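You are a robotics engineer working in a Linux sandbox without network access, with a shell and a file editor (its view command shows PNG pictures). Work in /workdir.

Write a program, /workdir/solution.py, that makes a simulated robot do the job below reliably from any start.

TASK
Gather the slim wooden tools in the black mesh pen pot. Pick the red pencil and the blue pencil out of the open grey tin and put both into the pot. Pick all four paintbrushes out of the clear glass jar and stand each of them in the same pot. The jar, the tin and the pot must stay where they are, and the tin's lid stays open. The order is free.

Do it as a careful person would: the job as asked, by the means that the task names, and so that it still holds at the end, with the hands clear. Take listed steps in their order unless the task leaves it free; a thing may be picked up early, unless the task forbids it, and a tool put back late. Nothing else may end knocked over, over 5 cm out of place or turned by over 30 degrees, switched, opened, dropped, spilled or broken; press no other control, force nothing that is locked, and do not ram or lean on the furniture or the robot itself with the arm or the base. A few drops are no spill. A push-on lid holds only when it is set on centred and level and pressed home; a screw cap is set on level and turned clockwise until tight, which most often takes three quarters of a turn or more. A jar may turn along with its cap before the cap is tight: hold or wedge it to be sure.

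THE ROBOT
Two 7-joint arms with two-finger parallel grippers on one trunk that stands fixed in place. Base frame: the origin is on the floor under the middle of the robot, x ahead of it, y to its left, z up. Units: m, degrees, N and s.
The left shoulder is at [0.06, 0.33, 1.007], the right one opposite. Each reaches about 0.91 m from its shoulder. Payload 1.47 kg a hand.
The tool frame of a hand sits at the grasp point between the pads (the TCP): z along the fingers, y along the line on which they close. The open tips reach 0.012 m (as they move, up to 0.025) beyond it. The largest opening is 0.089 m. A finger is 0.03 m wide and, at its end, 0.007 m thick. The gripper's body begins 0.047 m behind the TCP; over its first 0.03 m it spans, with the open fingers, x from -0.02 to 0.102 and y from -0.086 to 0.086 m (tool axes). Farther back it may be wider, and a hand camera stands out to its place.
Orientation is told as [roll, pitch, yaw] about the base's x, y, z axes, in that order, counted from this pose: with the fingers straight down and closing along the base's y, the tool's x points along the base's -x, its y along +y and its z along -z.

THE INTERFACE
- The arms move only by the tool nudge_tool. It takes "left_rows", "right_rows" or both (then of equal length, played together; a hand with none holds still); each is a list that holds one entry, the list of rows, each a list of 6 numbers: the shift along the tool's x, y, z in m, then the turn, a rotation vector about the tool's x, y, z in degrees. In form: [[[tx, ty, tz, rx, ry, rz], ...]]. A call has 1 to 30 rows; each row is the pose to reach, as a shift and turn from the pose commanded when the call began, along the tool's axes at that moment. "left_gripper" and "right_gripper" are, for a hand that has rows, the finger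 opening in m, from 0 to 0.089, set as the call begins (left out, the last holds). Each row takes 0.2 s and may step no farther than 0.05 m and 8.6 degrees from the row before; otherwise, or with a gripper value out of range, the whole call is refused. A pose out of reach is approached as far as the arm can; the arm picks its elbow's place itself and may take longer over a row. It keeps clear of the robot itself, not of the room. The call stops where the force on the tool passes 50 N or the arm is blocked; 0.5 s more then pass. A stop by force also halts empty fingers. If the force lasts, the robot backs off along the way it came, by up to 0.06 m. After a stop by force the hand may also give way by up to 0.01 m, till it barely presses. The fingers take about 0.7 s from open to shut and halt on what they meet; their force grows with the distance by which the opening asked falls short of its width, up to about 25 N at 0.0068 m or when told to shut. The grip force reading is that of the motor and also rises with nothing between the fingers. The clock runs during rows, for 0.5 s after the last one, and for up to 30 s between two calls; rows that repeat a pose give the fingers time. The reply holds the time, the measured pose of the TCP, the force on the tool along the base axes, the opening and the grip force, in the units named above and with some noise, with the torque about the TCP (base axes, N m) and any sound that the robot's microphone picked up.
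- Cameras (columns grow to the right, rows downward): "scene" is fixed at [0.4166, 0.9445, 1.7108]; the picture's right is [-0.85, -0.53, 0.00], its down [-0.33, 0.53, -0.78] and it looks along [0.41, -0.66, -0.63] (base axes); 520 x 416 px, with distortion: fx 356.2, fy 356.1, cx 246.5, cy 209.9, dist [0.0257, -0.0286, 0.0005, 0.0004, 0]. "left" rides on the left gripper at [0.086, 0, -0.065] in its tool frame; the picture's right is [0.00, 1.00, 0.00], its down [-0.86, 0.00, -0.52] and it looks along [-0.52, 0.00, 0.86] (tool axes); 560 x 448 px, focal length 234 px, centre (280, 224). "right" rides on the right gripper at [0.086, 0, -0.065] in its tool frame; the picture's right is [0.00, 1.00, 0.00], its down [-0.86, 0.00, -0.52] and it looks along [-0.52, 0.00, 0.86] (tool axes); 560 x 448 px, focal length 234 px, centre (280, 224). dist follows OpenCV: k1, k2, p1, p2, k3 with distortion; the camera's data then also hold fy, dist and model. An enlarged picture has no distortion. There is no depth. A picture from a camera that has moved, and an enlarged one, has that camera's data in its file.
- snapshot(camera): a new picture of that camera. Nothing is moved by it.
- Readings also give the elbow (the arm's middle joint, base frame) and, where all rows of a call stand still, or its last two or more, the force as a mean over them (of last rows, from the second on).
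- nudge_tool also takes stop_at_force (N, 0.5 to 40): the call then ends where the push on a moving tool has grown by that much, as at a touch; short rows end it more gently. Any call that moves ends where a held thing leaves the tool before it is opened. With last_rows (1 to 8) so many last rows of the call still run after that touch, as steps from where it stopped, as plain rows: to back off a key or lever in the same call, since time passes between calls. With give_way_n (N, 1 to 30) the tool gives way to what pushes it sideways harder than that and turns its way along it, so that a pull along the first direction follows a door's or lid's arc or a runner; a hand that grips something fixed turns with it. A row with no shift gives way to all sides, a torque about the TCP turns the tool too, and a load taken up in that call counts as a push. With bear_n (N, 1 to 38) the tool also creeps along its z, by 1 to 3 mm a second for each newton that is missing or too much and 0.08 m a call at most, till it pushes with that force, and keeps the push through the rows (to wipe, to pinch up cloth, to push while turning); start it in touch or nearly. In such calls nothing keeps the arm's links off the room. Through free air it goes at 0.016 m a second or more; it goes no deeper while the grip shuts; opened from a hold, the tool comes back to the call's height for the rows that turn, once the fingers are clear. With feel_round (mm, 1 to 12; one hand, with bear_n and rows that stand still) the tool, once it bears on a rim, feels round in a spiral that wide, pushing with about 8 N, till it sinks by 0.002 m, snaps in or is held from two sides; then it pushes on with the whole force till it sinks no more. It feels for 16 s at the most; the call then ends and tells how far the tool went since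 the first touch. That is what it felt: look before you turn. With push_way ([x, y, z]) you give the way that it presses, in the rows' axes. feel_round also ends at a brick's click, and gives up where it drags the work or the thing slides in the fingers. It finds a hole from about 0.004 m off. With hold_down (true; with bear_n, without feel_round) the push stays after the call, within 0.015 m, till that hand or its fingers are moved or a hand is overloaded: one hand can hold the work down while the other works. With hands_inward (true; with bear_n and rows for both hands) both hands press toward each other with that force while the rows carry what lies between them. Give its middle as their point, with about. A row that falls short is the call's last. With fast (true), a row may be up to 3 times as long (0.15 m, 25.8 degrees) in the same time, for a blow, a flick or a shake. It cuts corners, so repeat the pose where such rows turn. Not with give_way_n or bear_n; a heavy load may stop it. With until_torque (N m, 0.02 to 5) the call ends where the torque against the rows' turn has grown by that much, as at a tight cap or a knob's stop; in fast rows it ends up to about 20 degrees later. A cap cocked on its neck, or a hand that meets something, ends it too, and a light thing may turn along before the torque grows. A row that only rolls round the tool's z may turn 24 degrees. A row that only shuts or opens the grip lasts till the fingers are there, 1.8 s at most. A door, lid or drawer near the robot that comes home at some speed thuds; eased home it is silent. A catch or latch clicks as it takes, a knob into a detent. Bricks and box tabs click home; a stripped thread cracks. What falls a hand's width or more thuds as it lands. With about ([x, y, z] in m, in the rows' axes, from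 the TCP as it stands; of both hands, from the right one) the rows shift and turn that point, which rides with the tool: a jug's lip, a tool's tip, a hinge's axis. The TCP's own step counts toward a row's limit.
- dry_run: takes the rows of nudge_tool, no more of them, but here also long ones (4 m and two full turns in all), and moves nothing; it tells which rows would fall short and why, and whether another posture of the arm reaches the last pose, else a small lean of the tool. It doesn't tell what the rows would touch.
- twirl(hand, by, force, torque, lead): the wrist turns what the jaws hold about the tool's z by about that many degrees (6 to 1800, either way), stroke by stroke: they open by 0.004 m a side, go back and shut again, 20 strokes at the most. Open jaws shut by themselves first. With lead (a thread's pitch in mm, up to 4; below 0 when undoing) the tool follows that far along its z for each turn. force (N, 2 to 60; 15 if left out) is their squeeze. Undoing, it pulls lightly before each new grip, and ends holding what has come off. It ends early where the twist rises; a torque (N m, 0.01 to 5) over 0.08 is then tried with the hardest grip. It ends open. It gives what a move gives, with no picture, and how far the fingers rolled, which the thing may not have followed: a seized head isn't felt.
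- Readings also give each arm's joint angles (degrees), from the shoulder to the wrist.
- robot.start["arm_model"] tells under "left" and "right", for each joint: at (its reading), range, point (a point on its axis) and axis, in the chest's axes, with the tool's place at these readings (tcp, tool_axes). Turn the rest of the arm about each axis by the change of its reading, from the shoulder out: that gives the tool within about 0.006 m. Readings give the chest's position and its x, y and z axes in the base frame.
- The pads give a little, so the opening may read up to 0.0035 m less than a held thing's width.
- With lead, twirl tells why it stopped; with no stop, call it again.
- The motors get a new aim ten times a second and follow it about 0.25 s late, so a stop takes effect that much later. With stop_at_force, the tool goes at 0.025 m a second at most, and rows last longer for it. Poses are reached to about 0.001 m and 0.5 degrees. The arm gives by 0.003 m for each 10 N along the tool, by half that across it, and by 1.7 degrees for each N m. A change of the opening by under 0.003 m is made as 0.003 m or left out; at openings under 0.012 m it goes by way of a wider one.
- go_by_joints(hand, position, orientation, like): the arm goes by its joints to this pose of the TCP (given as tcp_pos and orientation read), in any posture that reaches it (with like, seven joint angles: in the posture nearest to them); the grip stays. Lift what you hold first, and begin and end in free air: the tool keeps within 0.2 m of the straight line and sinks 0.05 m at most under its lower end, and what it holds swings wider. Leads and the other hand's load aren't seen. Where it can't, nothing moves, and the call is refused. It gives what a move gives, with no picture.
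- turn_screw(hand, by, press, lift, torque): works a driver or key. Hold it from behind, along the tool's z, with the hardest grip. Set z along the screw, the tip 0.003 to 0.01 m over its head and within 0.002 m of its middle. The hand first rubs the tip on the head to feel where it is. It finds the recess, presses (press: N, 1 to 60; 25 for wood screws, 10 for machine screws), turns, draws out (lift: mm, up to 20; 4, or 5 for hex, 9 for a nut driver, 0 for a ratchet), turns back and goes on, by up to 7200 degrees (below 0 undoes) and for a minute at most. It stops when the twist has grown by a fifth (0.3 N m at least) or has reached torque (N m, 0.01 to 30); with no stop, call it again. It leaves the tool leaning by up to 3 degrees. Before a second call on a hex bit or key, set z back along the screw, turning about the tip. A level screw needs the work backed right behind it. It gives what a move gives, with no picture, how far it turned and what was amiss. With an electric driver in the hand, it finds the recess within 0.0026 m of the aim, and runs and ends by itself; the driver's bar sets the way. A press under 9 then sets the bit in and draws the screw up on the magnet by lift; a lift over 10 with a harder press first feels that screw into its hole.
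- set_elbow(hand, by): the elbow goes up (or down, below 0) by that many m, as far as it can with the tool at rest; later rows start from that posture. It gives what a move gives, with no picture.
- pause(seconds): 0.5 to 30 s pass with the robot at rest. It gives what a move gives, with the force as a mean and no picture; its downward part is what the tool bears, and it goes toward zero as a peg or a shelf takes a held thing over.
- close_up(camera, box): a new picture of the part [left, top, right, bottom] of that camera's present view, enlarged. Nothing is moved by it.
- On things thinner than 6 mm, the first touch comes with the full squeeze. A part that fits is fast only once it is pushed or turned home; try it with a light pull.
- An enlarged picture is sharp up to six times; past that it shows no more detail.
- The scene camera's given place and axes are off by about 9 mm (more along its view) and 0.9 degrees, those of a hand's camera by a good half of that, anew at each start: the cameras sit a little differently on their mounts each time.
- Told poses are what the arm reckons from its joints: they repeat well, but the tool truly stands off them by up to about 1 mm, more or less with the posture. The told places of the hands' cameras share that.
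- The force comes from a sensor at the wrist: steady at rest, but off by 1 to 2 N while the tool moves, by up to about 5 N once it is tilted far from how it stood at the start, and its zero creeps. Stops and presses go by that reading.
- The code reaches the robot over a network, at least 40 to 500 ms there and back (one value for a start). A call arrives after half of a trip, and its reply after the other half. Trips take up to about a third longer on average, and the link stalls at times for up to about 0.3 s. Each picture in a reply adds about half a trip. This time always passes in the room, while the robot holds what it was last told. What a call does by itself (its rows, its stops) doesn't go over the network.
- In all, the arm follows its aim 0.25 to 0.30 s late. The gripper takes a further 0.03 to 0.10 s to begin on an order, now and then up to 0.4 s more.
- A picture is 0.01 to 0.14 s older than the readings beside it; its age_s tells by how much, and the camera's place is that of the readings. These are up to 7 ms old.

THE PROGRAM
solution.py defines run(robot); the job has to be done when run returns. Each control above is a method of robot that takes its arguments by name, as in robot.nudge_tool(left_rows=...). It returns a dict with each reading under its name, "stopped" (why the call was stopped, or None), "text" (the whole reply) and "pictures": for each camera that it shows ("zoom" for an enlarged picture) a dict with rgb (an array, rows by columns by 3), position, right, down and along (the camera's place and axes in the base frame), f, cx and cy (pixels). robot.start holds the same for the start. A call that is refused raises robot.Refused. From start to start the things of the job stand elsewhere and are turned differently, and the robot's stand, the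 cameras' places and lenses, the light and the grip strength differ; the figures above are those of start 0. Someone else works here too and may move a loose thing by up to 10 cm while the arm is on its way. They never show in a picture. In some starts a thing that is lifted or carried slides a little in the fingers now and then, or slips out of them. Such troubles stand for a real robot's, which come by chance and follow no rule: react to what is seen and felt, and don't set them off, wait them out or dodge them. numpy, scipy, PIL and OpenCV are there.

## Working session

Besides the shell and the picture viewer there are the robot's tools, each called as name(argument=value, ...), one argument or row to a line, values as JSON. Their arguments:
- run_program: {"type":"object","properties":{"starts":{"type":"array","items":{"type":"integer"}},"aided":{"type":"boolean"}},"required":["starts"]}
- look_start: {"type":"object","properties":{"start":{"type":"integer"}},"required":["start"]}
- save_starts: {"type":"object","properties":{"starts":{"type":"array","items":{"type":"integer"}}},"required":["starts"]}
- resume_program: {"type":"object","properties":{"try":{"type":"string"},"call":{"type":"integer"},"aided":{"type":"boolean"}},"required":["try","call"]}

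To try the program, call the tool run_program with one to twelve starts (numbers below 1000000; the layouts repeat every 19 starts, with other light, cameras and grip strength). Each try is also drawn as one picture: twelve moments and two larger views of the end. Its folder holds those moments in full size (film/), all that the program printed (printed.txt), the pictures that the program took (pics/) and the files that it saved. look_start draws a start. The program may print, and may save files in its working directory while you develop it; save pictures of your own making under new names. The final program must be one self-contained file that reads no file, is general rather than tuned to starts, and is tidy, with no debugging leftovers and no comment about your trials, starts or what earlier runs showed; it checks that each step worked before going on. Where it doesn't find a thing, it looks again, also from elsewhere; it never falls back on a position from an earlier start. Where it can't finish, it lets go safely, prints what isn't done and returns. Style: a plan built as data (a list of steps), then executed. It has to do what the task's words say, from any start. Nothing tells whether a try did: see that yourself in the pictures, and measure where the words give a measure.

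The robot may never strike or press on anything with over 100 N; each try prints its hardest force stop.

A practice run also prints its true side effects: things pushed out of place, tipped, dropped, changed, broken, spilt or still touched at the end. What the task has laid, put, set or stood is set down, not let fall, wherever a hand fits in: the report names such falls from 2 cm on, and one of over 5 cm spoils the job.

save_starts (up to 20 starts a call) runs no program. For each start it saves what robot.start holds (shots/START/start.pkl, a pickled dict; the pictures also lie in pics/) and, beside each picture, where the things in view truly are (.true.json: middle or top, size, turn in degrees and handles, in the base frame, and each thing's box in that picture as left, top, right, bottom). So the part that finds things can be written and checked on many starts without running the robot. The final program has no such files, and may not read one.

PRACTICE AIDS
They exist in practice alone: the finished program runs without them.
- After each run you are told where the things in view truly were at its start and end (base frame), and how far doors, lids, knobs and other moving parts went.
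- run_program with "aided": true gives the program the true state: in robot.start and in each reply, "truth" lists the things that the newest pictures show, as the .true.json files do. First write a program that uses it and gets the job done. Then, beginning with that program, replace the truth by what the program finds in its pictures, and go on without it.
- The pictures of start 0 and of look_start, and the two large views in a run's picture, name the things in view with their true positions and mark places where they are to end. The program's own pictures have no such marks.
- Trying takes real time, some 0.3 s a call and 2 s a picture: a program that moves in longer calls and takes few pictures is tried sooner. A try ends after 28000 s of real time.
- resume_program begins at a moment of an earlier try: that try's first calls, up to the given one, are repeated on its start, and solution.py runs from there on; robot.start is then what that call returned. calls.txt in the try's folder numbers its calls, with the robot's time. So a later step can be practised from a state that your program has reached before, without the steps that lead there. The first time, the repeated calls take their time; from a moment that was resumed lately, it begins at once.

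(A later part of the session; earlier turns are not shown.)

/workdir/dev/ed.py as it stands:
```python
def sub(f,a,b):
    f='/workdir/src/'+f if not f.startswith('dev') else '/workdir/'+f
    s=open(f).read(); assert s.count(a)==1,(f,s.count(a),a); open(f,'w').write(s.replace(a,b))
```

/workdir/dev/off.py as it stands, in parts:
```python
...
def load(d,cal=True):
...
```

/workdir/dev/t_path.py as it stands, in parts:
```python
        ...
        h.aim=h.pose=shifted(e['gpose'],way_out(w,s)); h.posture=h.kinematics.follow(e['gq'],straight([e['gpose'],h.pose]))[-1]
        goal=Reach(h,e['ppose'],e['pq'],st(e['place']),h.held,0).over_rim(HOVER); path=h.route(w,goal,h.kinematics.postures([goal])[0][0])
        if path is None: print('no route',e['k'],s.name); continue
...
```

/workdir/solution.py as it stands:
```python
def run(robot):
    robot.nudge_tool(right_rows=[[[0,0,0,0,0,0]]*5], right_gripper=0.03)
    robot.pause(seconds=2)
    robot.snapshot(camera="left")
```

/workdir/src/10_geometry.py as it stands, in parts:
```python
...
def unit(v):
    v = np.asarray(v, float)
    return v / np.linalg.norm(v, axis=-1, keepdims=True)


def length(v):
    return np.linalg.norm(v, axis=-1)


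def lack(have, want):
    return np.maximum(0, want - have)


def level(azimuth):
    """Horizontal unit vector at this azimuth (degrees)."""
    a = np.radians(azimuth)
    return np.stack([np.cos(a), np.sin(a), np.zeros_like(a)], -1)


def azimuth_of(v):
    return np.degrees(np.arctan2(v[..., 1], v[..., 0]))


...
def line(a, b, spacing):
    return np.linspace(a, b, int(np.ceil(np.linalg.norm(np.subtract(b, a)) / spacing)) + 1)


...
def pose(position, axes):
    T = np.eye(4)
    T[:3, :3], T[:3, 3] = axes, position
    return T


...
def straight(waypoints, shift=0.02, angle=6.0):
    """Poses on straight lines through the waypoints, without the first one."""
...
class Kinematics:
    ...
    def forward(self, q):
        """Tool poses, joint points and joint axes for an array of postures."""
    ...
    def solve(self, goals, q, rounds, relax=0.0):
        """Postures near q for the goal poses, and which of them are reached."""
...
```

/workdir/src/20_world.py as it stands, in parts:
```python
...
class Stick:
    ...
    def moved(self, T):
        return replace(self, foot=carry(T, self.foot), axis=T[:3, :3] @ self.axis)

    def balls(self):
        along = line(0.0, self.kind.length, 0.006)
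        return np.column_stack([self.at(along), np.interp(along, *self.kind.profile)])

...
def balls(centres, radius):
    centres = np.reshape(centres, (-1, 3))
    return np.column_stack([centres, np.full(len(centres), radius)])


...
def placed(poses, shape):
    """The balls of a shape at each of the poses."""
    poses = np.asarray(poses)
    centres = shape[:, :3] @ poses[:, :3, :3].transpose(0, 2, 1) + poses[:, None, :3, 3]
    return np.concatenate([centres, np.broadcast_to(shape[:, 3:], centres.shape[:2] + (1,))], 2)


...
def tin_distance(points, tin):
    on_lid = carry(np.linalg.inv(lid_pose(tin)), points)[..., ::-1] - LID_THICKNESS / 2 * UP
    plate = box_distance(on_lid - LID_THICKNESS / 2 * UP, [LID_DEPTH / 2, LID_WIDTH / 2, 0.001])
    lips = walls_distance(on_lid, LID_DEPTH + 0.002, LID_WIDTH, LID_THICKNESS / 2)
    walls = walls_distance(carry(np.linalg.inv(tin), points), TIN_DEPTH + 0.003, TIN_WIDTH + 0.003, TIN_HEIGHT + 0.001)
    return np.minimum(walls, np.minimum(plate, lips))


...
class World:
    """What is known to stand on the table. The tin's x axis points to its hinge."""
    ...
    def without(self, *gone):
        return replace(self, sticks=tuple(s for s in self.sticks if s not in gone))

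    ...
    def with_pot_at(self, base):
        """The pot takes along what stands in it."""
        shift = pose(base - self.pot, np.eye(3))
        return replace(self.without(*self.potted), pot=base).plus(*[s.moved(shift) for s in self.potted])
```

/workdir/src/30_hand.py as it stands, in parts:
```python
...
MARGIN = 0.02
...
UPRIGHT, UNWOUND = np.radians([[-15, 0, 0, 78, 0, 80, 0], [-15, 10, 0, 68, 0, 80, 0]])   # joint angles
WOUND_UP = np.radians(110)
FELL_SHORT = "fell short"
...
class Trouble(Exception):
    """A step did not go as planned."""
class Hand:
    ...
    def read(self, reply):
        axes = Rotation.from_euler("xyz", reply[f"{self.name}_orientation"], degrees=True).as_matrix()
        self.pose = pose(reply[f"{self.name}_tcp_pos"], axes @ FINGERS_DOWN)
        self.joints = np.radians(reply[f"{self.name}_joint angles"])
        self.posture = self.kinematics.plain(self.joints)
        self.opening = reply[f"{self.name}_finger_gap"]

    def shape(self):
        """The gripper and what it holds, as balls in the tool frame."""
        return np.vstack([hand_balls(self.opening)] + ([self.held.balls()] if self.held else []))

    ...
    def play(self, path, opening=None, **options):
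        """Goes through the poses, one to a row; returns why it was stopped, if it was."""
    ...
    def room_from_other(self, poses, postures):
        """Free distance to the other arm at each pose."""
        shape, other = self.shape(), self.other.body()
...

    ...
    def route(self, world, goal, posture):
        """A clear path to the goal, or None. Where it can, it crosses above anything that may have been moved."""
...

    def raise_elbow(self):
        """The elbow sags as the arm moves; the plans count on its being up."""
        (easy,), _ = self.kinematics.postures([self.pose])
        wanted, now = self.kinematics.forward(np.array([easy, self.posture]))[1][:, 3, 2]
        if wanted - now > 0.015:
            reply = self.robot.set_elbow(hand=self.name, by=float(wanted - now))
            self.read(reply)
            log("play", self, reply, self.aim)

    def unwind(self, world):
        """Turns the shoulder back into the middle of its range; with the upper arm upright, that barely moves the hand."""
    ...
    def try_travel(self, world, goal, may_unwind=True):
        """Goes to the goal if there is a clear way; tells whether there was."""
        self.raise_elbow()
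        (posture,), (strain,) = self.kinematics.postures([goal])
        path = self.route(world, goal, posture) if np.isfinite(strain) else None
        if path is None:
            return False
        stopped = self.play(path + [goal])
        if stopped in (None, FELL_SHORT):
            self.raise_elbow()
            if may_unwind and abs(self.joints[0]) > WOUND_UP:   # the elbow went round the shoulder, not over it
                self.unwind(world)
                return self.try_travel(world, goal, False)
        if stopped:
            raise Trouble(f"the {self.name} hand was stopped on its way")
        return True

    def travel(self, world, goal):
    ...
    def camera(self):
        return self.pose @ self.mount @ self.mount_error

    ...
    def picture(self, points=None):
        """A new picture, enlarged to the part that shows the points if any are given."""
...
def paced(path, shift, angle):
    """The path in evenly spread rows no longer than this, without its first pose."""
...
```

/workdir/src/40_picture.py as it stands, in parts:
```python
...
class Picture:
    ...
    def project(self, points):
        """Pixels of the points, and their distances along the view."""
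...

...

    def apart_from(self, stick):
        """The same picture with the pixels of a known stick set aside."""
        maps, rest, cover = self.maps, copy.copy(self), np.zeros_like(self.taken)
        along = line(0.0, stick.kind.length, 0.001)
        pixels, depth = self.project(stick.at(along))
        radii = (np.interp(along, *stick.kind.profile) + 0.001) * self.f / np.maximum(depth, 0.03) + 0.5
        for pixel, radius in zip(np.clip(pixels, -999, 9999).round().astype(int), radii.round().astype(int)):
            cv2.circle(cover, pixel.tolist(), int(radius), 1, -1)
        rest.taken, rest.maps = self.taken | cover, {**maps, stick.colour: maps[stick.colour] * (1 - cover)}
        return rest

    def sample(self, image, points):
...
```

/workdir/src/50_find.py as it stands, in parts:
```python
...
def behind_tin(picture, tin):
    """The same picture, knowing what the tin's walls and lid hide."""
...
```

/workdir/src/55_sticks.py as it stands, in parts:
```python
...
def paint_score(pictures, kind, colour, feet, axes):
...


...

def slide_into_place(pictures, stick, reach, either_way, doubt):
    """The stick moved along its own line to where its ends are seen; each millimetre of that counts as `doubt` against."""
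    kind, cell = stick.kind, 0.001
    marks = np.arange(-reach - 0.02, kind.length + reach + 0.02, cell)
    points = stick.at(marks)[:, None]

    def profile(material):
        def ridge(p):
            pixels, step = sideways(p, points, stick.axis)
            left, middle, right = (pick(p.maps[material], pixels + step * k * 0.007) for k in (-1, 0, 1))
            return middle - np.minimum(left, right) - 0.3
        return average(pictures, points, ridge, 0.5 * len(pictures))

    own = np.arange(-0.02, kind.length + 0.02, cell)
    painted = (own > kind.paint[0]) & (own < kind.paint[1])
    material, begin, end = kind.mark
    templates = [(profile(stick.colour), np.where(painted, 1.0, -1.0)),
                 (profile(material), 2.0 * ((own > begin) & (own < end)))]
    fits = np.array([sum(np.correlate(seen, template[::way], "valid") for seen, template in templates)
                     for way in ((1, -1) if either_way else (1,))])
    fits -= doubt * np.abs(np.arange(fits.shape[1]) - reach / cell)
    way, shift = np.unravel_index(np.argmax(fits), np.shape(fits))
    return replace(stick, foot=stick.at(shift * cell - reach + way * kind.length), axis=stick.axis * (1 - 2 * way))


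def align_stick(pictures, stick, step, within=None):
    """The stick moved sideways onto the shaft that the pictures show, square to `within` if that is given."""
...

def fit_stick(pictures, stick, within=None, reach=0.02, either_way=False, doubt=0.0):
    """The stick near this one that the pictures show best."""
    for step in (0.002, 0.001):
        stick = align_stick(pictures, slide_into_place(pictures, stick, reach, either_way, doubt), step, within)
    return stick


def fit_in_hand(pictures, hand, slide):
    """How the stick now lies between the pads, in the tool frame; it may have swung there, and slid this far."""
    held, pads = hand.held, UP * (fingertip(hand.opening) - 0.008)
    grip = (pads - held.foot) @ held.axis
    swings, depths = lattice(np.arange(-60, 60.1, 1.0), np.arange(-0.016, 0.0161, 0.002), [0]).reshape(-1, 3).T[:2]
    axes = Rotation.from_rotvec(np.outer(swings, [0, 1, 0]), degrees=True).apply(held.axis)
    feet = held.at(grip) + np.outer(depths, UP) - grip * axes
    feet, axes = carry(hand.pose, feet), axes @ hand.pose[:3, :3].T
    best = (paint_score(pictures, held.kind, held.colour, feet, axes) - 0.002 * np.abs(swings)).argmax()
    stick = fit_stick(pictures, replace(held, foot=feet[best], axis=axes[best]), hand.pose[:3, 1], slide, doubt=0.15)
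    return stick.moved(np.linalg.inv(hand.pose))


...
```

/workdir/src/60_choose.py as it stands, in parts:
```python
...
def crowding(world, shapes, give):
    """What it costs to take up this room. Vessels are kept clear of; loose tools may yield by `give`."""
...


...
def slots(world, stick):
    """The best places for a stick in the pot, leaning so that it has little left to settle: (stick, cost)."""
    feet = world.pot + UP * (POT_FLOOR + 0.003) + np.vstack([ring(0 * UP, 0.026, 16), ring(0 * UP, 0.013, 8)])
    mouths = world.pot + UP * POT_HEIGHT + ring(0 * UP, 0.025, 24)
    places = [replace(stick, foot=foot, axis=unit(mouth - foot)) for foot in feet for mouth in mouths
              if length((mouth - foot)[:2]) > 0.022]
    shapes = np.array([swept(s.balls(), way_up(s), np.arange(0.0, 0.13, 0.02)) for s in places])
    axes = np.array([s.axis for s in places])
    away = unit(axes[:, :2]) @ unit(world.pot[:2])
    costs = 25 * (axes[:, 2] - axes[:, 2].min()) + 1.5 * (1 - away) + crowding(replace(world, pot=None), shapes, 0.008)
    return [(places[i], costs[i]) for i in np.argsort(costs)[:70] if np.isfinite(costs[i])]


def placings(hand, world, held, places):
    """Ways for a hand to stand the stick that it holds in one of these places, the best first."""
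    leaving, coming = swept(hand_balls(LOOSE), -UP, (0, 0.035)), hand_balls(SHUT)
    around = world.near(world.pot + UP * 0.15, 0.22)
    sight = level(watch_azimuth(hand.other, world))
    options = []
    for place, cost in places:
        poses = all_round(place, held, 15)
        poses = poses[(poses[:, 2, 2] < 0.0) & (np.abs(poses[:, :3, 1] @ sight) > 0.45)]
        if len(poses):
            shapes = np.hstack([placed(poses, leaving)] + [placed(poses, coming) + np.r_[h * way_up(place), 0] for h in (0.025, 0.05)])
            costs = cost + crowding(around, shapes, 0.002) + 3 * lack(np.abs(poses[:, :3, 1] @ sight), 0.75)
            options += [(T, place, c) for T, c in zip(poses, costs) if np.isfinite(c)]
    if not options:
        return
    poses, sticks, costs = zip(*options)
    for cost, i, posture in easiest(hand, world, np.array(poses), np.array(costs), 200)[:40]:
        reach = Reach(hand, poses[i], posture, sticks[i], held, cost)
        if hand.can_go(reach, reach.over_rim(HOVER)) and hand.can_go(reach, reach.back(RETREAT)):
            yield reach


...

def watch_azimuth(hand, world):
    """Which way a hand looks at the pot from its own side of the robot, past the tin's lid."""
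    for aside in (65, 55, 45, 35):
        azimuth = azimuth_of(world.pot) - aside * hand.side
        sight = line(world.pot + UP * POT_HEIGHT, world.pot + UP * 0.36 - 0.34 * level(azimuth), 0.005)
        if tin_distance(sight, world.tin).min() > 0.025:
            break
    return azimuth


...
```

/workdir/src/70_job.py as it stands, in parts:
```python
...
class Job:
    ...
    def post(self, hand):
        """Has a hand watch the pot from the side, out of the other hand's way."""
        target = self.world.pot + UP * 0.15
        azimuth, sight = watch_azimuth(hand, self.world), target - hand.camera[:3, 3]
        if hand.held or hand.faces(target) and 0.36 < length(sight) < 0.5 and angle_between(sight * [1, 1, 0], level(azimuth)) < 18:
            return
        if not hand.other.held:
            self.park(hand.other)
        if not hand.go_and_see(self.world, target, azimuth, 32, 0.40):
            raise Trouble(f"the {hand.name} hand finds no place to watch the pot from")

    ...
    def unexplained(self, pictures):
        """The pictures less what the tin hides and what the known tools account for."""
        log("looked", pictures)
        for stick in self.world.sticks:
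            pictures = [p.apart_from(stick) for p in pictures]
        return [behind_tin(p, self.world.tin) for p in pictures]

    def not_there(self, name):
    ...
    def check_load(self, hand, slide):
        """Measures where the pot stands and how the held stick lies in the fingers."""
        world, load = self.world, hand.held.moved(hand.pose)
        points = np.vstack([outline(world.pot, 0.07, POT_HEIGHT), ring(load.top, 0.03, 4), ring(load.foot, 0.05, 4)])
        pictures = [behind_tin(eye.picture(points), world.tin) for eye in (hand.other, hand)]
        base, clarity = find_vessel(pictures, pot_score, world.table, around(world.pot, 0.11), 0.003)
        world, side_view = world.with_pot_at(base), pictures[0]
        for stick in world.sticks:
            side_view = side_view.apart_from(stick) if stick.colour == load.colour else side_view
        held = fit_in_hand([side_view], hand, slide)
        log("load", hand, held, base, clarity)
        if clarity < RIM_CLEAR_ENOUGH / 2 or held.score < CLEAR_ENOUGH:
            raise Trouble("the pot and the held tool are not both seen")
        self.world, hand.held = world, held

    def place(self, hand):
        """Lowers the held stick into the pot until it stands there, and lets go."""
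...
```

```bash
cd /workdir; python3 - <<'EOF'
exec(open('/workdir/dev/ed.py').read())
# low route
sub('30_hand.py','''    def raise_elbow(self):''','''    def low_route(self, world, goal, posture):
        """A path that takes the load straight to the goal and no higher than need be, or None."""
        swinging = line(self.posture, posture, 0.04)
        poses = self.kinematics.forward(swinging)[0]
        middles = (poses @ np.r_[self.held.middle, 1])[:, :3]
        track = np.linspace(middles[0], middles[-1], len(poses)) * [1, 1, 0]
        poses[:, :3, 3] += track - middles
        open_air, shapes = replace(world, table=world.table + POT_HEIGHT - 0.01), placed(poses, self.shape())
        heights = world.table + np.arange(0.45, 0.1, -0.01)
        clear = np.cumprod([open_air.room(shapes + [0, 0, height, 0]) >= MARGIN for height in heights[1:]], 0)
        least = heights[clear.sum(0)]
        least[[0, -1]] = np.maximum(least[[0, -1]], middles[[0, -1], 2])
        way = np.linspace(0, length(track[-1] - track[0]) + 0.03 * length(posture - self.posture), len(poses))
        poses[:, 2, 3] += (least - np.abs(way[:, None] - way)).max(1)   # it climbs and sinks on slopes of one in one
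        path = [self.aim] + straight([self.aim, poses[0]]) + list(poses[1:]) + straight([poses[-1], goal])
        seeds = swinging[length(np.array(path)[:, None, :3, :3].reshape(-1, 1, 9) - poses[:, :3, :3].reshape(-1, 9)).argmin(1)]
        postures, reached = self.kinematics.solve(np.array(path), seeds, 12)
        room, apart = self.room(world, path, postures), self.room_from_other(path[::2], postures[::2])
        if (reached.all() and postures[:, 5].min() > 0.15 and apart.min() >= min(apart[0] - 0.006, MARGIN)
                and room.min() >= min(room[0], room[-1], MARGIN) - 0.004):
            return paced(path, 0.02, 6.0)
        return None

    def raise_elbow(self):''')
sub('30_hand.py','''        path = self.route(world, goal, posture) if np.isfinite(strain) else None
        if path is None:
            return False
        stopped = self.play(path + [goal])
        if stopped in (None, FELL_SHORT):
            self.raise_elbow()
            if may_unwind and abs(self.joints[0]) > WOUND_UP:   # the elbow went round the shoulder, not over it
                self.unwind(world)
                return self.try_travel(world, goal, False)
        if stopped:
            raise Trouble(f"the {self.name} hand was stopped on its way")
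        return True
''','''        path = np.isfinite(strain) and (self.held and self.low_route(world, goal, posture) or self.route(world, goal, posture))
        if not path:
            return False
        stopped = self.play(path + [goal])
        if stopped not in (None, FELL_SHORT):
            raise Trouble(f"the {self.name} hand was stopped on its way")
        self.raise_elbow()
        if may_unwind and not self.held and abs(self.joints[0]) > WOUND_UP:   # the elbow went round the shoulder, not over it
            self.unwind(world)
            return self.try_travel(world, goal, False)
        return not stopped
''')
sub('30_hand.py','''"""Goes to the goal if there is a clear way; tells whether there was."""''','''"""Goes to the goal if there is a clear way; tells whether it got there."""''')
sub('30_hand.py','WOUND_UP = np.radians(110)','WOUND_UP = np.radians(95)')
# in-hand fit
sub('55_sticks.py','''def fit_in_hand(pictures, hand, slide):''','''def fit_in_hand(picture, hand, slide, others):''')
sub('55_sticks.py','''    best = (paint_score(pictures, held.kind, held.colour, feet, axes) - 0.002 * np.abs(swings)).argmax()
    stick = fit_stick(pictures, replace(held, foot=feet[best], axis=axes[best]), hand.pose[:3, 1], slide, doubt=0.15)
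    return stick.moved(np.linalg.inv(hand.pose))
''','''    best = (paint_score([picture], held.kind, held.colour, feet, axes) - 0.002 * np.abs(swings)).argmax()
    stick = align_stick([picture], replace(held, foot=feet[best], axis=axes[best]), 0.002, hand.pose[:3, 1])
    alone = picture.apart_from(*[other for other in others if other.colour == held.colour])
    stick = slide_into_place([alone], stick, slide, doubt=0.15)
    return align_stick([picture], stick, 0.001, hand.pose[:3, 1]).moved(np.linalg.inv(hand.pose))
''')
sub('55_sticks.py','''def slide_into_place(pictures, stick, reach, either_way, doubt):''','''def slide_into_place(pictures, stick, reach, either_way=False, doubt=0.0):''')
sub('55_sticks.py','''reach=0.02, either_way=False, doubt=0.0):''','''reach=0.02, either_way=False):''')
sub('55_sticks.py','''either_way, doubt), step''','''either_way), step''')
sub('40_picture.py','''    def apart_from(self, stick):
        """The same picture with the pixels of a known stick set aside."""
        maps, rest, cover = self.maps, copy.copy(self), np.zeros_like(self.taken)
        along = line(0.0, stick.kind.length, 0.001)
        pixels, depth = self.project(stick.at(along))
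        radii = (np.interp(along, *stick.kind.profile) + 0.001) * self.f / np.maximum(depth, 0.03) + 0.5
        for pixel, radius in zip(np.clip(pixels, -999, 9999).round().astype(int), radii.round().astype(int)):
            cv2.circle(cover, pixel.tolist(), int(radius), 1, -1)
        rest.taken, rest.maps = self.taken | cover, {**maps, stick.colour: maps[stick.colour] * (1 - cover)}
        return rest
''','''    def apart_from(self, *sticks):
        """The same picture with the pixels of known sticks set aside."""
        rest = copy.copy(self)
        rest.maps = dict(self.maps)
        for stick in sticks:
            cover, along = np.zeros_like(self.taken), line(0.0, stick.kind.length, 0.001)
            pixels, depth = self.project(stick.at(along))
            radii = (np.interp(along, *stick.kind.profile) + 0.001) * self.f / np.maximum(depth, 0.03) + 0.5
            for pixel, radius in zip(np.clip(pixels, -999, 9999).round().astype(int), radii.round().astype(int)):
                cv2.circle(cover, pixel.tolist(), int(radius), 1, -1)
            rest.taken, rest.maps[stick.colour] = rest.taken | cover, rest.maps[stick.colour] * (1 - cover)
        return rest
''')
sub('70_job.py','''        world, side_view = world.with_pot_at(base), pictures[0]
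        for stick in world.sticks:
            side_view = side_view.apart_from(stick) if stick.colour == load.colour else side_view
        held = fit_in_hand([side_view], hand, slide)
''','''        world = world.with_pot_at(base)
        held = fit_in_hand(pictures[0], hand, slide, world.sticks)
''')
sub('70_job.py','''        for stick in self.world.sticks:
            pictures = [p.apart_from(stick) for p in pictures]
        return [behind_tin(p, self.world.tin) for p in pictures]
''','''        return [behind_tin(p.apart_from(*self.world.sticks), self.world.tin) for p in pictures]
''')
# watcher
sub('60_choose.py','''def watch_azimuth(hand, world):
    """Which way a hand looks at the pot from its own side of the robot, past the tin's lid."""
    for aside in (65, 55, 45, 35):
        azimuth = azimuth_of(world.pot) - aside * hand.side
        sight = line(world.pot + UP * POT_HEIGHT, world.pot + UP * 0.36 - 0.34 * level(azimuth), 0.005)
        if tin_distance(sight, world.tin).min() > 0.025:
            break
    return azimuth
''','''def lookout(hand, world):
    """From where a hand's camera watches the pot: from its own side of the robot, past the tin's lid and the brushes."""
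    screens = replace(world.without(*world.potted), pot=None)
    eyes = world.pot + UP * 0.36 - 0.34 * level(azimuth_of(world.pot) - hand.side * np.array([65, 55, 80, 45, 35]))
    gaps = [screens.room(balls(line(world.pot + UP * POT_HEIGHT, eye, 0.005), 0.0), table=False) for eye in eyes]
    return eyes[np.minimum(gaps, 0.025).argmax()]


def hidden(points, eye, shapes):
    """The share of the points that each set of balls hides from the eye."""
    offsets = shapes[:, None, :, :3] - points[:, None]
    along = np.einsum("spbi,pi->spb", offsets, unit(eye - points))
    return ((along > 0) & ((offsets ** 2).sum(-1) - along ** 2 < shapes[:, None, :, 3] ** 2)).any(-1).mean(-1)
''')
sub('60_choose.py','''    sight = level(watch_azimuth(hand.other, world))
''','''    eye = lookout(hand.other, world)
    sight = level(azimuth_of(world.pot - eye))
''')
sub('60_choose.py','''            costs = cost + crowding(around, shapes, 0.002) + 3 * lack(np.abs(poses[:, :3, 1] @ sight), 0.75)
''','''            costs = (cost + crowding(around, shapes, 0.002) + 3 * lack(np.abs(poses[:, :3, 1] @ sight), 0.75)
                     + 3 * hidden(place.at(np.arange(0.0, 0.11, 0.02)), eye, placed(poses, coming[coming[:, 3] > 0.008])))
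''')
sub('70_job.py','''        azimuth, sight = watch_azimuth(hand, self.world), target - hand.camera[:3, 3]''','''        azimuth, sight = azimuth_of(target - lookout(hand, self.world)), target - hand.camera[:3, 3]''')
# foot clearance
sub('60_choose.py','''    costs = 25 * (axes[:, 2] - axes[:, 2].min()) + 1.5 * (1 - away) + crowding(replace(world, pot=None), shapes, 0.008)
''','''    footroom = World(sticks=world.sticks).room(shapes[:, ::len(stick.balls())], table=False)
    costs = (25 * (axes[:, 2] - axes[:, 2].min()) + 1.5 * (1 - away) + 150 * lack(footroom, 0.012)
             + crowding(replace(world, pot=None), shapes, 0.008))
''')
sub('dev/t_path.py','''path=h.route(w,goal,h.kinematics.postures([goal])[0][0])''','''q=h.kinematics.postures([goal])[0][0]; t0=time.time(); path=h.low_route(w,goal,q); TT=time.time()-t0
        if path is None: print('fallback',e['k'],s.name,end='; '); path=h.route(w,goal,q)''')
EOF
grep -n watch_azimuth src/*; time python3 dev/t_path.py
```

```text
fallback 2 blue brush; fallback 3 black brush; fallback 3 blue brush; fallback 8 red brush; fallback 8 black brush; fallback 10 black brush; fallback 12 black brush; fallback 12 blue brush; fallback 14 black brush; fallback 16 red brush; fallback 18 blue brush; pencil rows, mean low, max low, length, chord [27.0789  0.1301  0.1667  0.372   0.3171] [44.      0.1843  0.2196  0.5134  0.4721]
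brush rows, mean low, max low, length, chord [26.6053  0.1751  0.2405  0.3387  0.2557] [58.      0.234   0.3166  0.6658  0.4349]
real	0m49.327s
user	0m49.164s
sys	0m0.256s
```

View /workdir/dev/m.png

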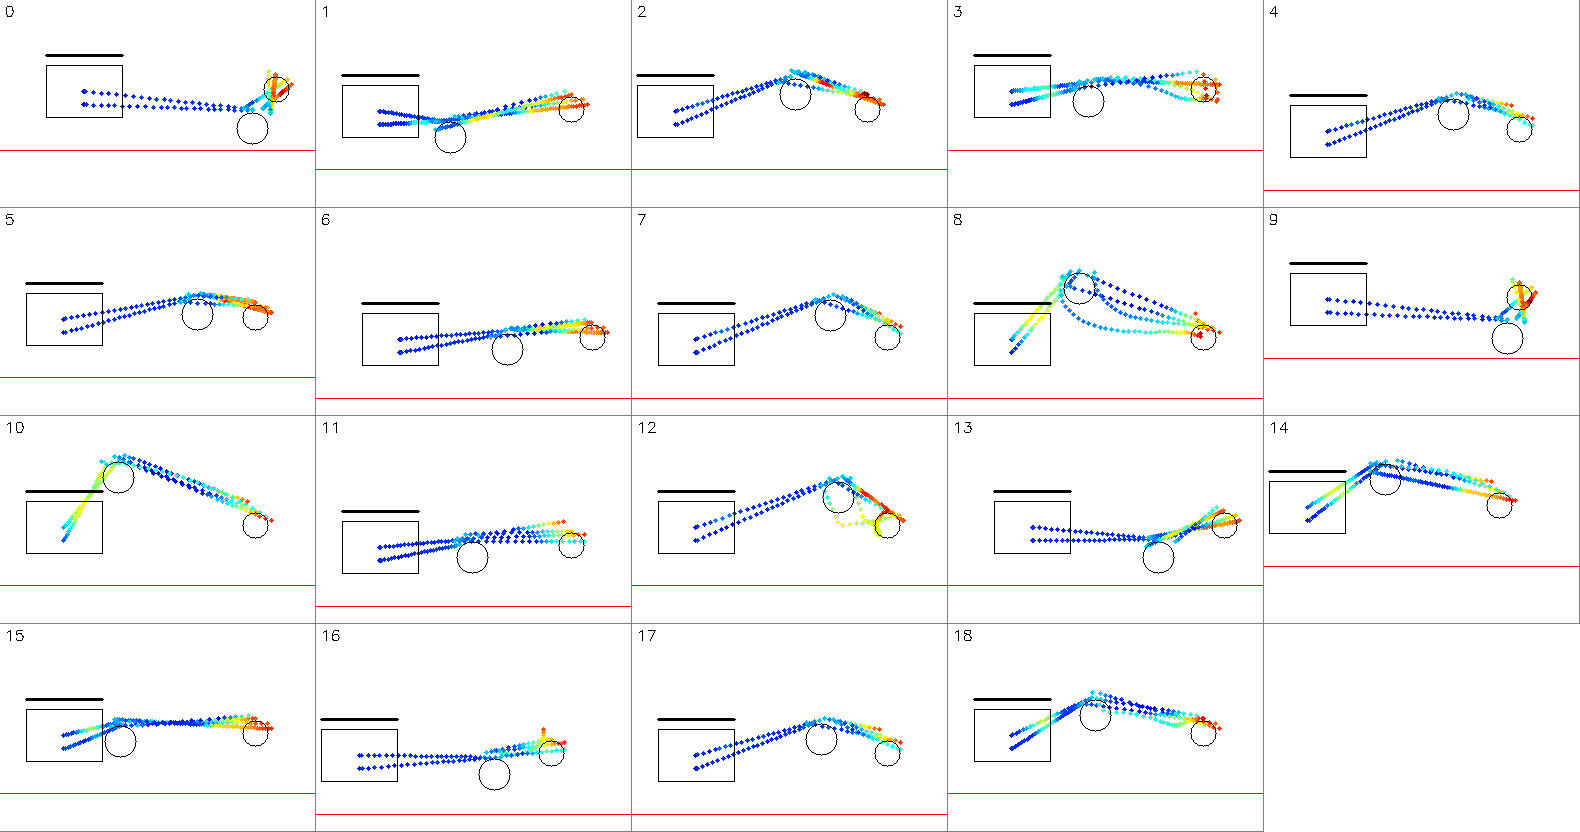

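```bash
cd /workdir && ls && wc -l src/* && cat dev/build.sh && cat src/00_head.py src/10_geometry.py src/20_world.py
```

```text
__pycache__
dev
pics
runs
shots
solution.py
src
start0
   12 src/00_head.py
  166 src/10_geometry.py
  231 src/20_world.py
  245 src/30_hand.py
  209 src/40_picture.py
  162 src/50_find.py
  191 src/55_sticks.py
  295 src/60_choose.py
  391 src/70_job.py
 1902 total
#!/bin/bash
# dev build (with logging) or "final" build
cd /workdir
join(){ for f in "$@"; do cat $f; printf '\n\n'; done; }
if [ "$1" = final ]; then
  join src/*.py | grep -vE '^\s*log\(' | python3 -c "
import sys,re
s=sys.stdin.read(); s=re.sub(r'\n{4,}','\n\n\n',s); print(s.rstrip())" > solution.py
else
  join src/00_head.py dev/devlog.py $(ls src/*.py | tail -n +2) dev/devtail.py > solution.py
fi
python3 -m py_compile solution.py && wc -l solution.py
"""Gathers the pencils from the tin and the paintbrushes from the jar in the pen pot."""

import copy
import itertools
from dataclasses import dataclass, replace
from functools import cached_property

import cv2
import numpy as np
from scipy import ndimage, optimize
from scipy.spatial.transform import Rotation

# ---------------------------------------------------------------- geometry

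UP = np.array([0.0, 0.0, 1.0])
FINGERS_DOWN = np.diag([-1.0, 1.0, -1.0])


def unit(v):
    v = np.asarray(v, float)
    return v / np.linalg.norm(v, axis=-1, keepdims=True)


def length(v):
    return np.linalg.norm(v, axis=-1)


def lack(have, want):
    return np.maximum(0, want - have)


def level(azimuth):
    """Horizontal unit vector at this azimuth (degrees)."""
    a = np.radians(azimuth)
    return np.stack([np.cos(a), np.sin(a), np.zeros_like(a)], -1)


def azimuth_of(v):
    return np.degrees(np.arctan2(v[..., 1], v[..., 0]))


def turn(axis, degrees):
    return Rotation.from_rotvec(unit(axis) * np.radians(degrees)).as_matrix()


def angle_between(a, b):
    return np.degrees(np.arccos(np.clip(unit(a) @ unit(b), -1, 1)))


def across(axis):
    """Two unit vectors square to the axis and to each other."""
    u = unit(np.cross(axis, UP if abs(axis[2]) < 0.9 else [1.0, 0.0, 0.0]))
    return u, np.cross(axis, u)


def line(a, b, spacing):
    return np.linspace(a, b, int(np.ceil(np.linalg.norm(np.subtract(b, a)) / spacing)) + 1)


def ring(centre, radius, count):
    return centre + radius * level(np.arange(count) * 360.0 / count)


def pose(position, axes):
    T = np.eye(4)
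    T[:3, :3], T[:3, 3] = axes, position
    return T


def frame(position, y, z):
    """Pose with its z axis along z and its y axis as near to y as can be."""
    z = unit(z)
    x = unit(np.cross(y, z))
    return pose(position, np.column_stack([x, np.cross(z, x), z]))


def shifted(T, by):
    return pose(T[:3, 3] + by, T[:3, :3])


def carry(T, points):
    return points @ T[:3, :3].T + T[:3, 3]


def step_between(A, B):
    """Shift (m) and turn (degrees) from pose A to pose B, in A's axes."""
    D = np.linalg.inv(A) @ B
    return np.r_[D[:3, 3], Rotation.from_matrix(D[:3, :3]).as_rotvec(degrees=True)]


def stepped(A, step):
    return A @ pose(step[:3], Rotation.from_rotvec(step[3:], degrees=True).as_matrix())


def straight(waypoints, shift=0.02, angle=6.0):
    """Poses on straight lines through the waypoints, without the first one."""
    path = []
    for A, B in zip(waypoints, waypoints[1:]):
        step = step_between(A, B)
        n = int(max(1, np.ceil(length(step[:3]) / shift), np.ceil(length(step[3:]) / angle)))
        path += [stepped(A, step * (i + 1) / n) for i in range(n)]
    return path


def pointing(position, heading, tilt, spin=0.0):
    """Fingers tilted from straight down toward the heading; at spin 0 the camera is on top."""
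    axes = turn(UP, heading) @ turn([0, 1, 0], -tilt) @ FINGERS_DOWN @ turn(UP, 180 + spin)
    return pose(position, axes)


class Kinematics:
    """One arm's joints, for foreseeing which poses it reaches and where its links go."""

    EASY = np.radians([15, 0, 0, 70, 0, 50, 0])
    WEIGHT = np.array([0.4, 0.3, 1.0, 0.1, 0.6, 0.1, 0.25])

    def __init__(self, start, hand):
        model = start["arm_model"][hand]
        chest = pose(start["chest position"], np.transpose(start["chest axes"]))
        self.axes = unit(model["axis"]) @ chest[:3, :3].T
        self.points = carry(chest, np.array(model["point"]))
        self.at = np.radians(model["at"])
        self.low, self.high = np.radians(np.transpose(model["range"]) + [[6], [-6]])
        self.low[3] = np.radians(26)   # the arm never stretches out fully
        _, y, z = model["tool_axes"]
        self.tool = chest @ frame(model["tcp"], y, z)
        self.shoulder = self.points[0]

    def plain(self, q):
        """The shoulder holds the upper arm in any place by two sets of angles; this is the plainer one."""
        half_turn = np.pi * np.sign(q[0] - q[2])
        twin = np.r_[q[0] - half_turn, -q[1], q[2] + half_turn, q[3:]]
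        return min(q, twin, key=lambda angles: length(angles - self.EASY))

    def forward(self, q):
        """Tool poses, joint points and joint axes for an array of postures."""
        R, t = np.broadcast_to(np.eye(3), (len(q), 3, 3)), np.zeros((len(q), 3))
        points, axes = [], []
        for axis, point, by in zip(self.axes, self.points, (q - self.at).T):
            points.append(R @ point + t)
            axes.append(R @ axis)
            R = R @ Rotation.from_rotvec(by[:, None] * axis).as_matrix()
            t = points[-1] - R @ point
        T = np.tile(np.eye(4), (len(q), 1, 1))
        T[:, :3, :3], T[:, :3, 3] = R @ self.tool[:3, :3], R @ self.tool[:3, 3] + t
        return T, np.stack(points, 1), np.stack(axes, 1)

    def solve(self, goals, q, rounds, relax=0.0):
        """Postures near q for the goal poses, and which of them are reached."""
        for i in range(rounds + 1):
            T, points, axes = self.forward(q)
            twist = Rotation.from_matrix(goals[:, :3, :3] @ T[:, :3, :3].transpose(0, 2, 1))
            miss = np.hstack([goals[:, :3, 3] - T[:, :3, 3], 0.3 * twist.as_rotvec()])
            if i == rounds:
                return q, length(miss) < 0.002
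            J = np.concatenate([np.cross(axes, T[:, None, :3, 3] - points), 0.3 * axes], 2)
            inverse = J @ np.linalg.inv(J.transpose(0, 2, 1) @ J + 1e-4 * np.eye(6))
            drift = (relax if i < rounds - 4 else 0.0) * self.WEIGHT * (self.EASY - q)
            dq = drift + np.einsum("nij,nj->ni", inverse, miss - np.einsum("nij,ni->nj", J, drift))
            dq /= np.maximum(1, np.abs(dq).max(1, keepdims=True) / 0.35)
            q = np.clip(q + dq, self.low, self.high)

    def postures(self, goals):
        """The easiest posture for each goal pose, and its strain (infinite if out of reach)."""
        seeds = self.EASY + np.radians([[0, 0, 0, 0, 0, 0, roll] for roll in (-110, 0, 110)])
        goals = np.asarray(goals)
        q, reached = self.solve(np.repeat(goals, len(seeds), 0), np.tile(seeds, (len(goals), 1)), 40, 0.5)
        near_limit = np.maximum(0, 0.35 - np.minimum(q - self.low, self.high - q))
        near_limit[:, 5] = np.maximum(0, 0.55 - q[:, 5])   # a nearly straight wrist may flip over
        strain = (q - self.EASY) ** 2 @ self.WEIGHT + 20 * (near_limit ** 2).sum(1)
        strain = np.where(reached & (q[:, 5] > 0.15), strain, np.inf).reshape(len(goals), -1)
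        best = strain.argmin(1) + np.arange(len(goals)) * len(seeds)
        return q[best], strain.min(1)

    def follow(self, q, path):
        """The postures along a short path that begins near posture q, or None if it leaves the reach."""
        postures, reached = self.solve(np.array(path), np.tile(q, (len(path), 1)), 8)
        return postures if reached.all() else None
# ---------------------------------------------------------------- the things and the room they take

POT_RADIUS, POT_HEIGHT, POT_FLOOR = 0.040, 0.098, 0.004
JAR_RADIUS, JAR_HEIGHT = 0.032, 0.150
TIN_DEPTH, TIN_WIDTH, TIN_HEIGHT, TIN_FLOOR = 0.129, 0.189, 0.054, 0.002
LID_ANGLE, LID_DEPTH, LID_WIDTH, LID_THICKNESS = 105.0, 0.134, 0.193, 0.011
TALLEST = 0.250


@dataclass(frozen=True)
class Kind:
    """A sort of tool. Distances run from its foot, the end that goes down into the pot."""
    name: str
    count: int
    length: float
    radius: float
    profile: tuple   # distances, and the radii there
    paint: tuple     # where the painted shaft begins and ends
    mark: tuple      # the material that tells its ends apart, and where that begins and ends
    grips: tuple     # good places to hold it
    colours: tuple   # each as often as it may occur


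PENCIL = Kind("pencil", 2, 0.173, 0.0038, profile=((0.0, 0.159, 0.173), (0.0038, 0.0038, 0.001)),
              paint=(0.023, 0.159), mark=("red", 0.0, 0.009), grips=(0.128, 0.116, 0.140), colours=("red", "blue"))
BRUSH = Kind("brush", 4, 0.225, 0.0044, profile=((0.0, 0.06, 0.14, 0.165, 0.225), (0.0013, 0.0033, 0.0044, 0.0035, 0.0025)),
             paint=(0.0, 0.165), mark=("bristle", 0.197, 0.221), grips=(0.168, 0.155, 0.180),
             colours=("red", "blue", "black") * 2)


@dataclass(frozen=True, eq=False)
class Stick:
    kind: Kind
    colour: str
    foot: np.ndarray
    axis: np.ndarray
    score: float = 0.0

    def at(self, distance):
        return self.foot + np.multiply.outer(distance, self.axis)

    @property
    def top(self):
        return self.at(self.kind.length)

    @property
    def middle(self):
        return self.at(self.kind.length / 2)

    @property
    def name(self):
        return f"{self.colour} {self.kind.name}"

    def moved(self, T):
        return replace(self, foot=carry(T, self.foot), axis=T[:3, :3] @ self.axis)

    def balls(self):
        along = line(0.0, self.kind.length, 0.006)
        return np.column_stack([self.at(along), np.interp(along, *self.kind.profile)])

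    def distance(self, points):
        """From the points to its surface."""
        along = np.clip((points - self.foot) @ self.axis, 0, self.kind.length)
        return length(points - self.at(along)) - np.interp(along, *self.kind.profile)

    def stands_in(self, base, radius, height):
        """Whether it reaches from low inside this vessel up through its mouth."""
        ends = sorted([self.foot, self.top], key=lambda end: end[2])
        low, way = ends[0] - base, unit(ends[1] - ends[0])
        if way[2] < 0.5 or low[2] > height / 2:
            return False
        return max(length(low[:2]), length((low + way * (height - low[2]) / way[2])[:2])) < radius + 0.008


def balls(centres, radius):
    centres = np.reshape(centres, (-1, 3))
    return np.column_stack([centres, np.full(len(centres), radius)])


def lattice(xs, ys, zs):
    return np.stack(np.meshgrid(xs, ys, zs, indexing="ij"), -1)


def fingertip(opening):
    """How far the tips reach beyond the TCP; the fingers swing on parallel links."""
    return np.sqrt(0.055 ** 2 - (opening / 2 - 0.009) ** 2) - 0.030


def hand_balls(opening):
    """The gripper as balls in its tool frame."""
    y, z = opening / 2, fingertip(opening)
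    knuckle = [[0, y + 0.014, z - 0.050], [0, y + 0.027, z - 0.062], [0, y + 0.045, z - 0.068], [0, 0.046, -0.075]]
    half = np.vstack([
        balls(lattice(np.linspace(-0.0125, 0.0125, 5), [y + 0.0035], z - np.linspace(0.0035, 0.0375, 7)), 0.0035),
        balls(lattice([-0.004, 0.004], [y + 0.0085], z - np.linspace(0.015, 0.040, 4)), 0.005),
        balls(lattice([-0.008, 0, 0.008], [y + 0.009], [z - 0.046, z - 0.060]), 0.007),
        *[balls(line(a, b, 0.007), 0.007) for a, b in zip(knuckle, knuckle[1:])],
        balls(lattice([-0.011, 0.003, 0.017], [0.008, 0.025, 0.041], [-0.056]), 0.011),
        balls(lattice([0.002], [0.008, 0.027], [-0.075]), 0.027),
        balls(lattice([0.0], [0.018], [-0.100, -0.125]), 0.037),
        balls([0, 0.045, -0.163], 0.012)])
    middle = np.vstack([
        balls([[-0.042, 0, -0.090], [-0.042, 0, -0.107], [0.089, 0, -0.080]], 0.021),
        balls(line([0.035, 0, -0.120], [0.075, 0, -0.093], 0.016), 0.010),
        balls(line([0, 0, -0.160], [0, 0, -0.270], 0.03), 0.042)])
    return np.vstack([half, half * [1, -1, 1, 1], middle])


def placed(poses, shape):
    """The balls of a shape at each of the poses."""
    poses = np.asarray(poses)
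    centres = shape[:, :3] @ poses[:, :3, :3].transpose(0, 2, 1) + poses[:, None, :3, 3]
    return np.concatenate([centres, np.broadcast_to(shape[:, 3:], centres.shape[:2] + (1,))], 2)


def arm_balls(kinematics, postures):
    """Upper arm, forearm and wrist as balls for each posture."""
    points = kinematics.forward(postures)[1]
    shoulder, elbow, wrist, flange = (points[:, None, i] for i in (0, 3, 4, 6))
    t = np.linspace(0, 1, 6)[:, None]
    centres = np.concatenate([shoulder + t * (elbow - shoulder), elbow + t * (wrist - elbow), (wrist + flange) / 2], 1)
    radii = np.r_[np.full(7, 0.080), np.full(5, 0.065), 0.040]
    return np.concatenate([centres, np.broadcast_to(radii[:, None], centres.shape[:2] + (1,))], 2)


def box_distance(offsets, half):
    beyond = np.abs(offsets) - half
    return length(np.maximum(beyond, 0)) + np.minimum(beyond.max(-1), 0)


def tube_distance(points, base, radius, height, wall):
    out = length(points[..., :2] - base[:2]) - radius + wall / 2
    return box_distance(np.stack([out, points[..., 2] - base[2] - height / 2], -1), [wall / 2, height / 2])


def lid_pose(tin):
    """The middle of the lid's open side: z runs up the lid, x toward its back."""
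    hinge = pose([TIN_DEPTH / 2, 0, TIN_HEIGHT], turn([0, 1, 0], LID_ANGLE - 90))
    return tin @ hinge @ pose([-0.0075, 0, LID_DEPTH / 2], np.eye(3))


def walls_distance(points, depth, width, height):
    """From points to a rectangle of thin walls that reach this far up and down from it."""
    outline = box_distance(points[..., :2], [depth / 2, width / 2])
    return box_distance(np.stack([outline, points[..., 2]], -1), [0.001, height])


def tin_distance(points, tin):
    on_lid = carry(np.linalg.inv(lid_pose(tin)), points)[..., ::-1] - LID_THICKNESS / 2 * UP
    plate = box_distance(on_lid - LID_THICKNESS / 2 * UP, [LID_DEPTH / 2, LID_WIDTH / 2, 0.001])
    lips = walls_distance(on_lid, LID_DEPTH + 0.002, LID_WIDTH, LID_THICKNESS / 2)
    walls = walls_distance(carry(np.linalg.inv(tin), points), TIN_DEPTH + 0.003, TIN_WIDTH + 0.003, TIN_HEIGHT + 0.001)
    return np.minimum(walls, np.minimum(plate, lips))


@dataclass
class World:
    """What is known to stand on the table. The tin's x axis points to its hinge."""
    table: float = None
    pot: np.ndarray = None
    jar: np.ndarray = None
    tin: np.ndarray = None
    sticks: tuple = ()

    def room(self, shapes, table=True):
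        """The least free distance around each set of balls."""
        points, gaps = shapes[..., :3], [np.ones(shapes.shape[:-1])]
        if table:
            gaps.append(points[..., 2] - self.table)
        if self.pot is not None:
            gaps.append(tube_distance(points, self.pot, POT_RADIUS, POT_HEIGHT, 0.003))
        if self.jar is not None:
            gaps.append(tube_distance(points, self.jar, JAR_RADIUS, JAR_HEIGHT, 0.003))
        if self.tin is not None:
            gaps.append(tin_distance(points, self.tin))
        gaps += [stick.distance(points) for stick in self.sticks]
        return (np.min(gaps, 0) - shapes[..., 3]).min(-1)

    def near(self, point, reach):
        """The part of the world that comes within this reach of a point."""
        def within(**part):
            return World(**part).room(balls(point, 0.0), table=False) < reach
        vessels = {name: getattr(self, name) for name in ("pot", "jar", "tin") if within(**{name: getattr(self, name)})}
        return World(self.table, sticks=tuple(s for s in self.sticks if within(sticks=[s])), **vessels)

    def over_tin(self, point):
        return box_distance(carry(np.linalg.inv(self.tin), point)[:2], [TIN_DEPTH / 2, TIN_WIDTH / 2]) < 0

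    def floor(self, point):
        """The height of what lies under a point."""
        return self.table + TIN_FLOOR * self.over_tin(point)

    def is_low(self, point):
        """Whether fingers have to go down to the floor to get round a stick at this point."""
        return point[2] - self.floor(point) < 0.009

    def in_tin(self, stick):
        ends = stick.at(np.array([0.006, stick.kind.length - 0.006]))
        return all(self.over_tin(end) and self.is_low(end) for end in ends)

    def in_pot(self, stick):
        return stick.stands_in(self.pot, POT_RADIUS, POT_HEIGHT)

    def in_jar(self, stick):
        return stick.stands_in(self.jar, JAR_RADIUS, JAR_HEIGHT)

    def astray(self, stick):
        return not (self.in_pot(stick) or (self.in_tin(stick) if stick.kind is PENCIL else self.in_jar(stick)))

    def outside(self, kind):
        """The sticks of this kind that are not in the pot."""
        return [s for s in self.sticks if s.kind is kind and not self.in_pot(s)]

    def missing(self, kind):
        """Whether a tool of this kind may be unaccounted for; in a bunch, one kind can pass for the other."""
        return sum(s.kind is kind for s in self.sticks) < kind.count or len(self.sticks) < PENCIL.count + BRUSH.count

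    def without(self, *gone):
        return replace(self, sticks=tuple(s for s in self.sticks if s not in gone))

    def plus(self, *new):
        return replace(self, sticks=self.sticks + new)

    @property
    def potted(self):
        return [s for s in self.sticks if self.in_pot(s)]

    def with_pot_at(self, base):
        """The pot takes along what stands in it."""
        shift = pose(base - self.pot, np.eye(3))
        return replace(self.without(*self.potted), pot=base).plus(*[s.moved(shift) for s in self.potted])
```

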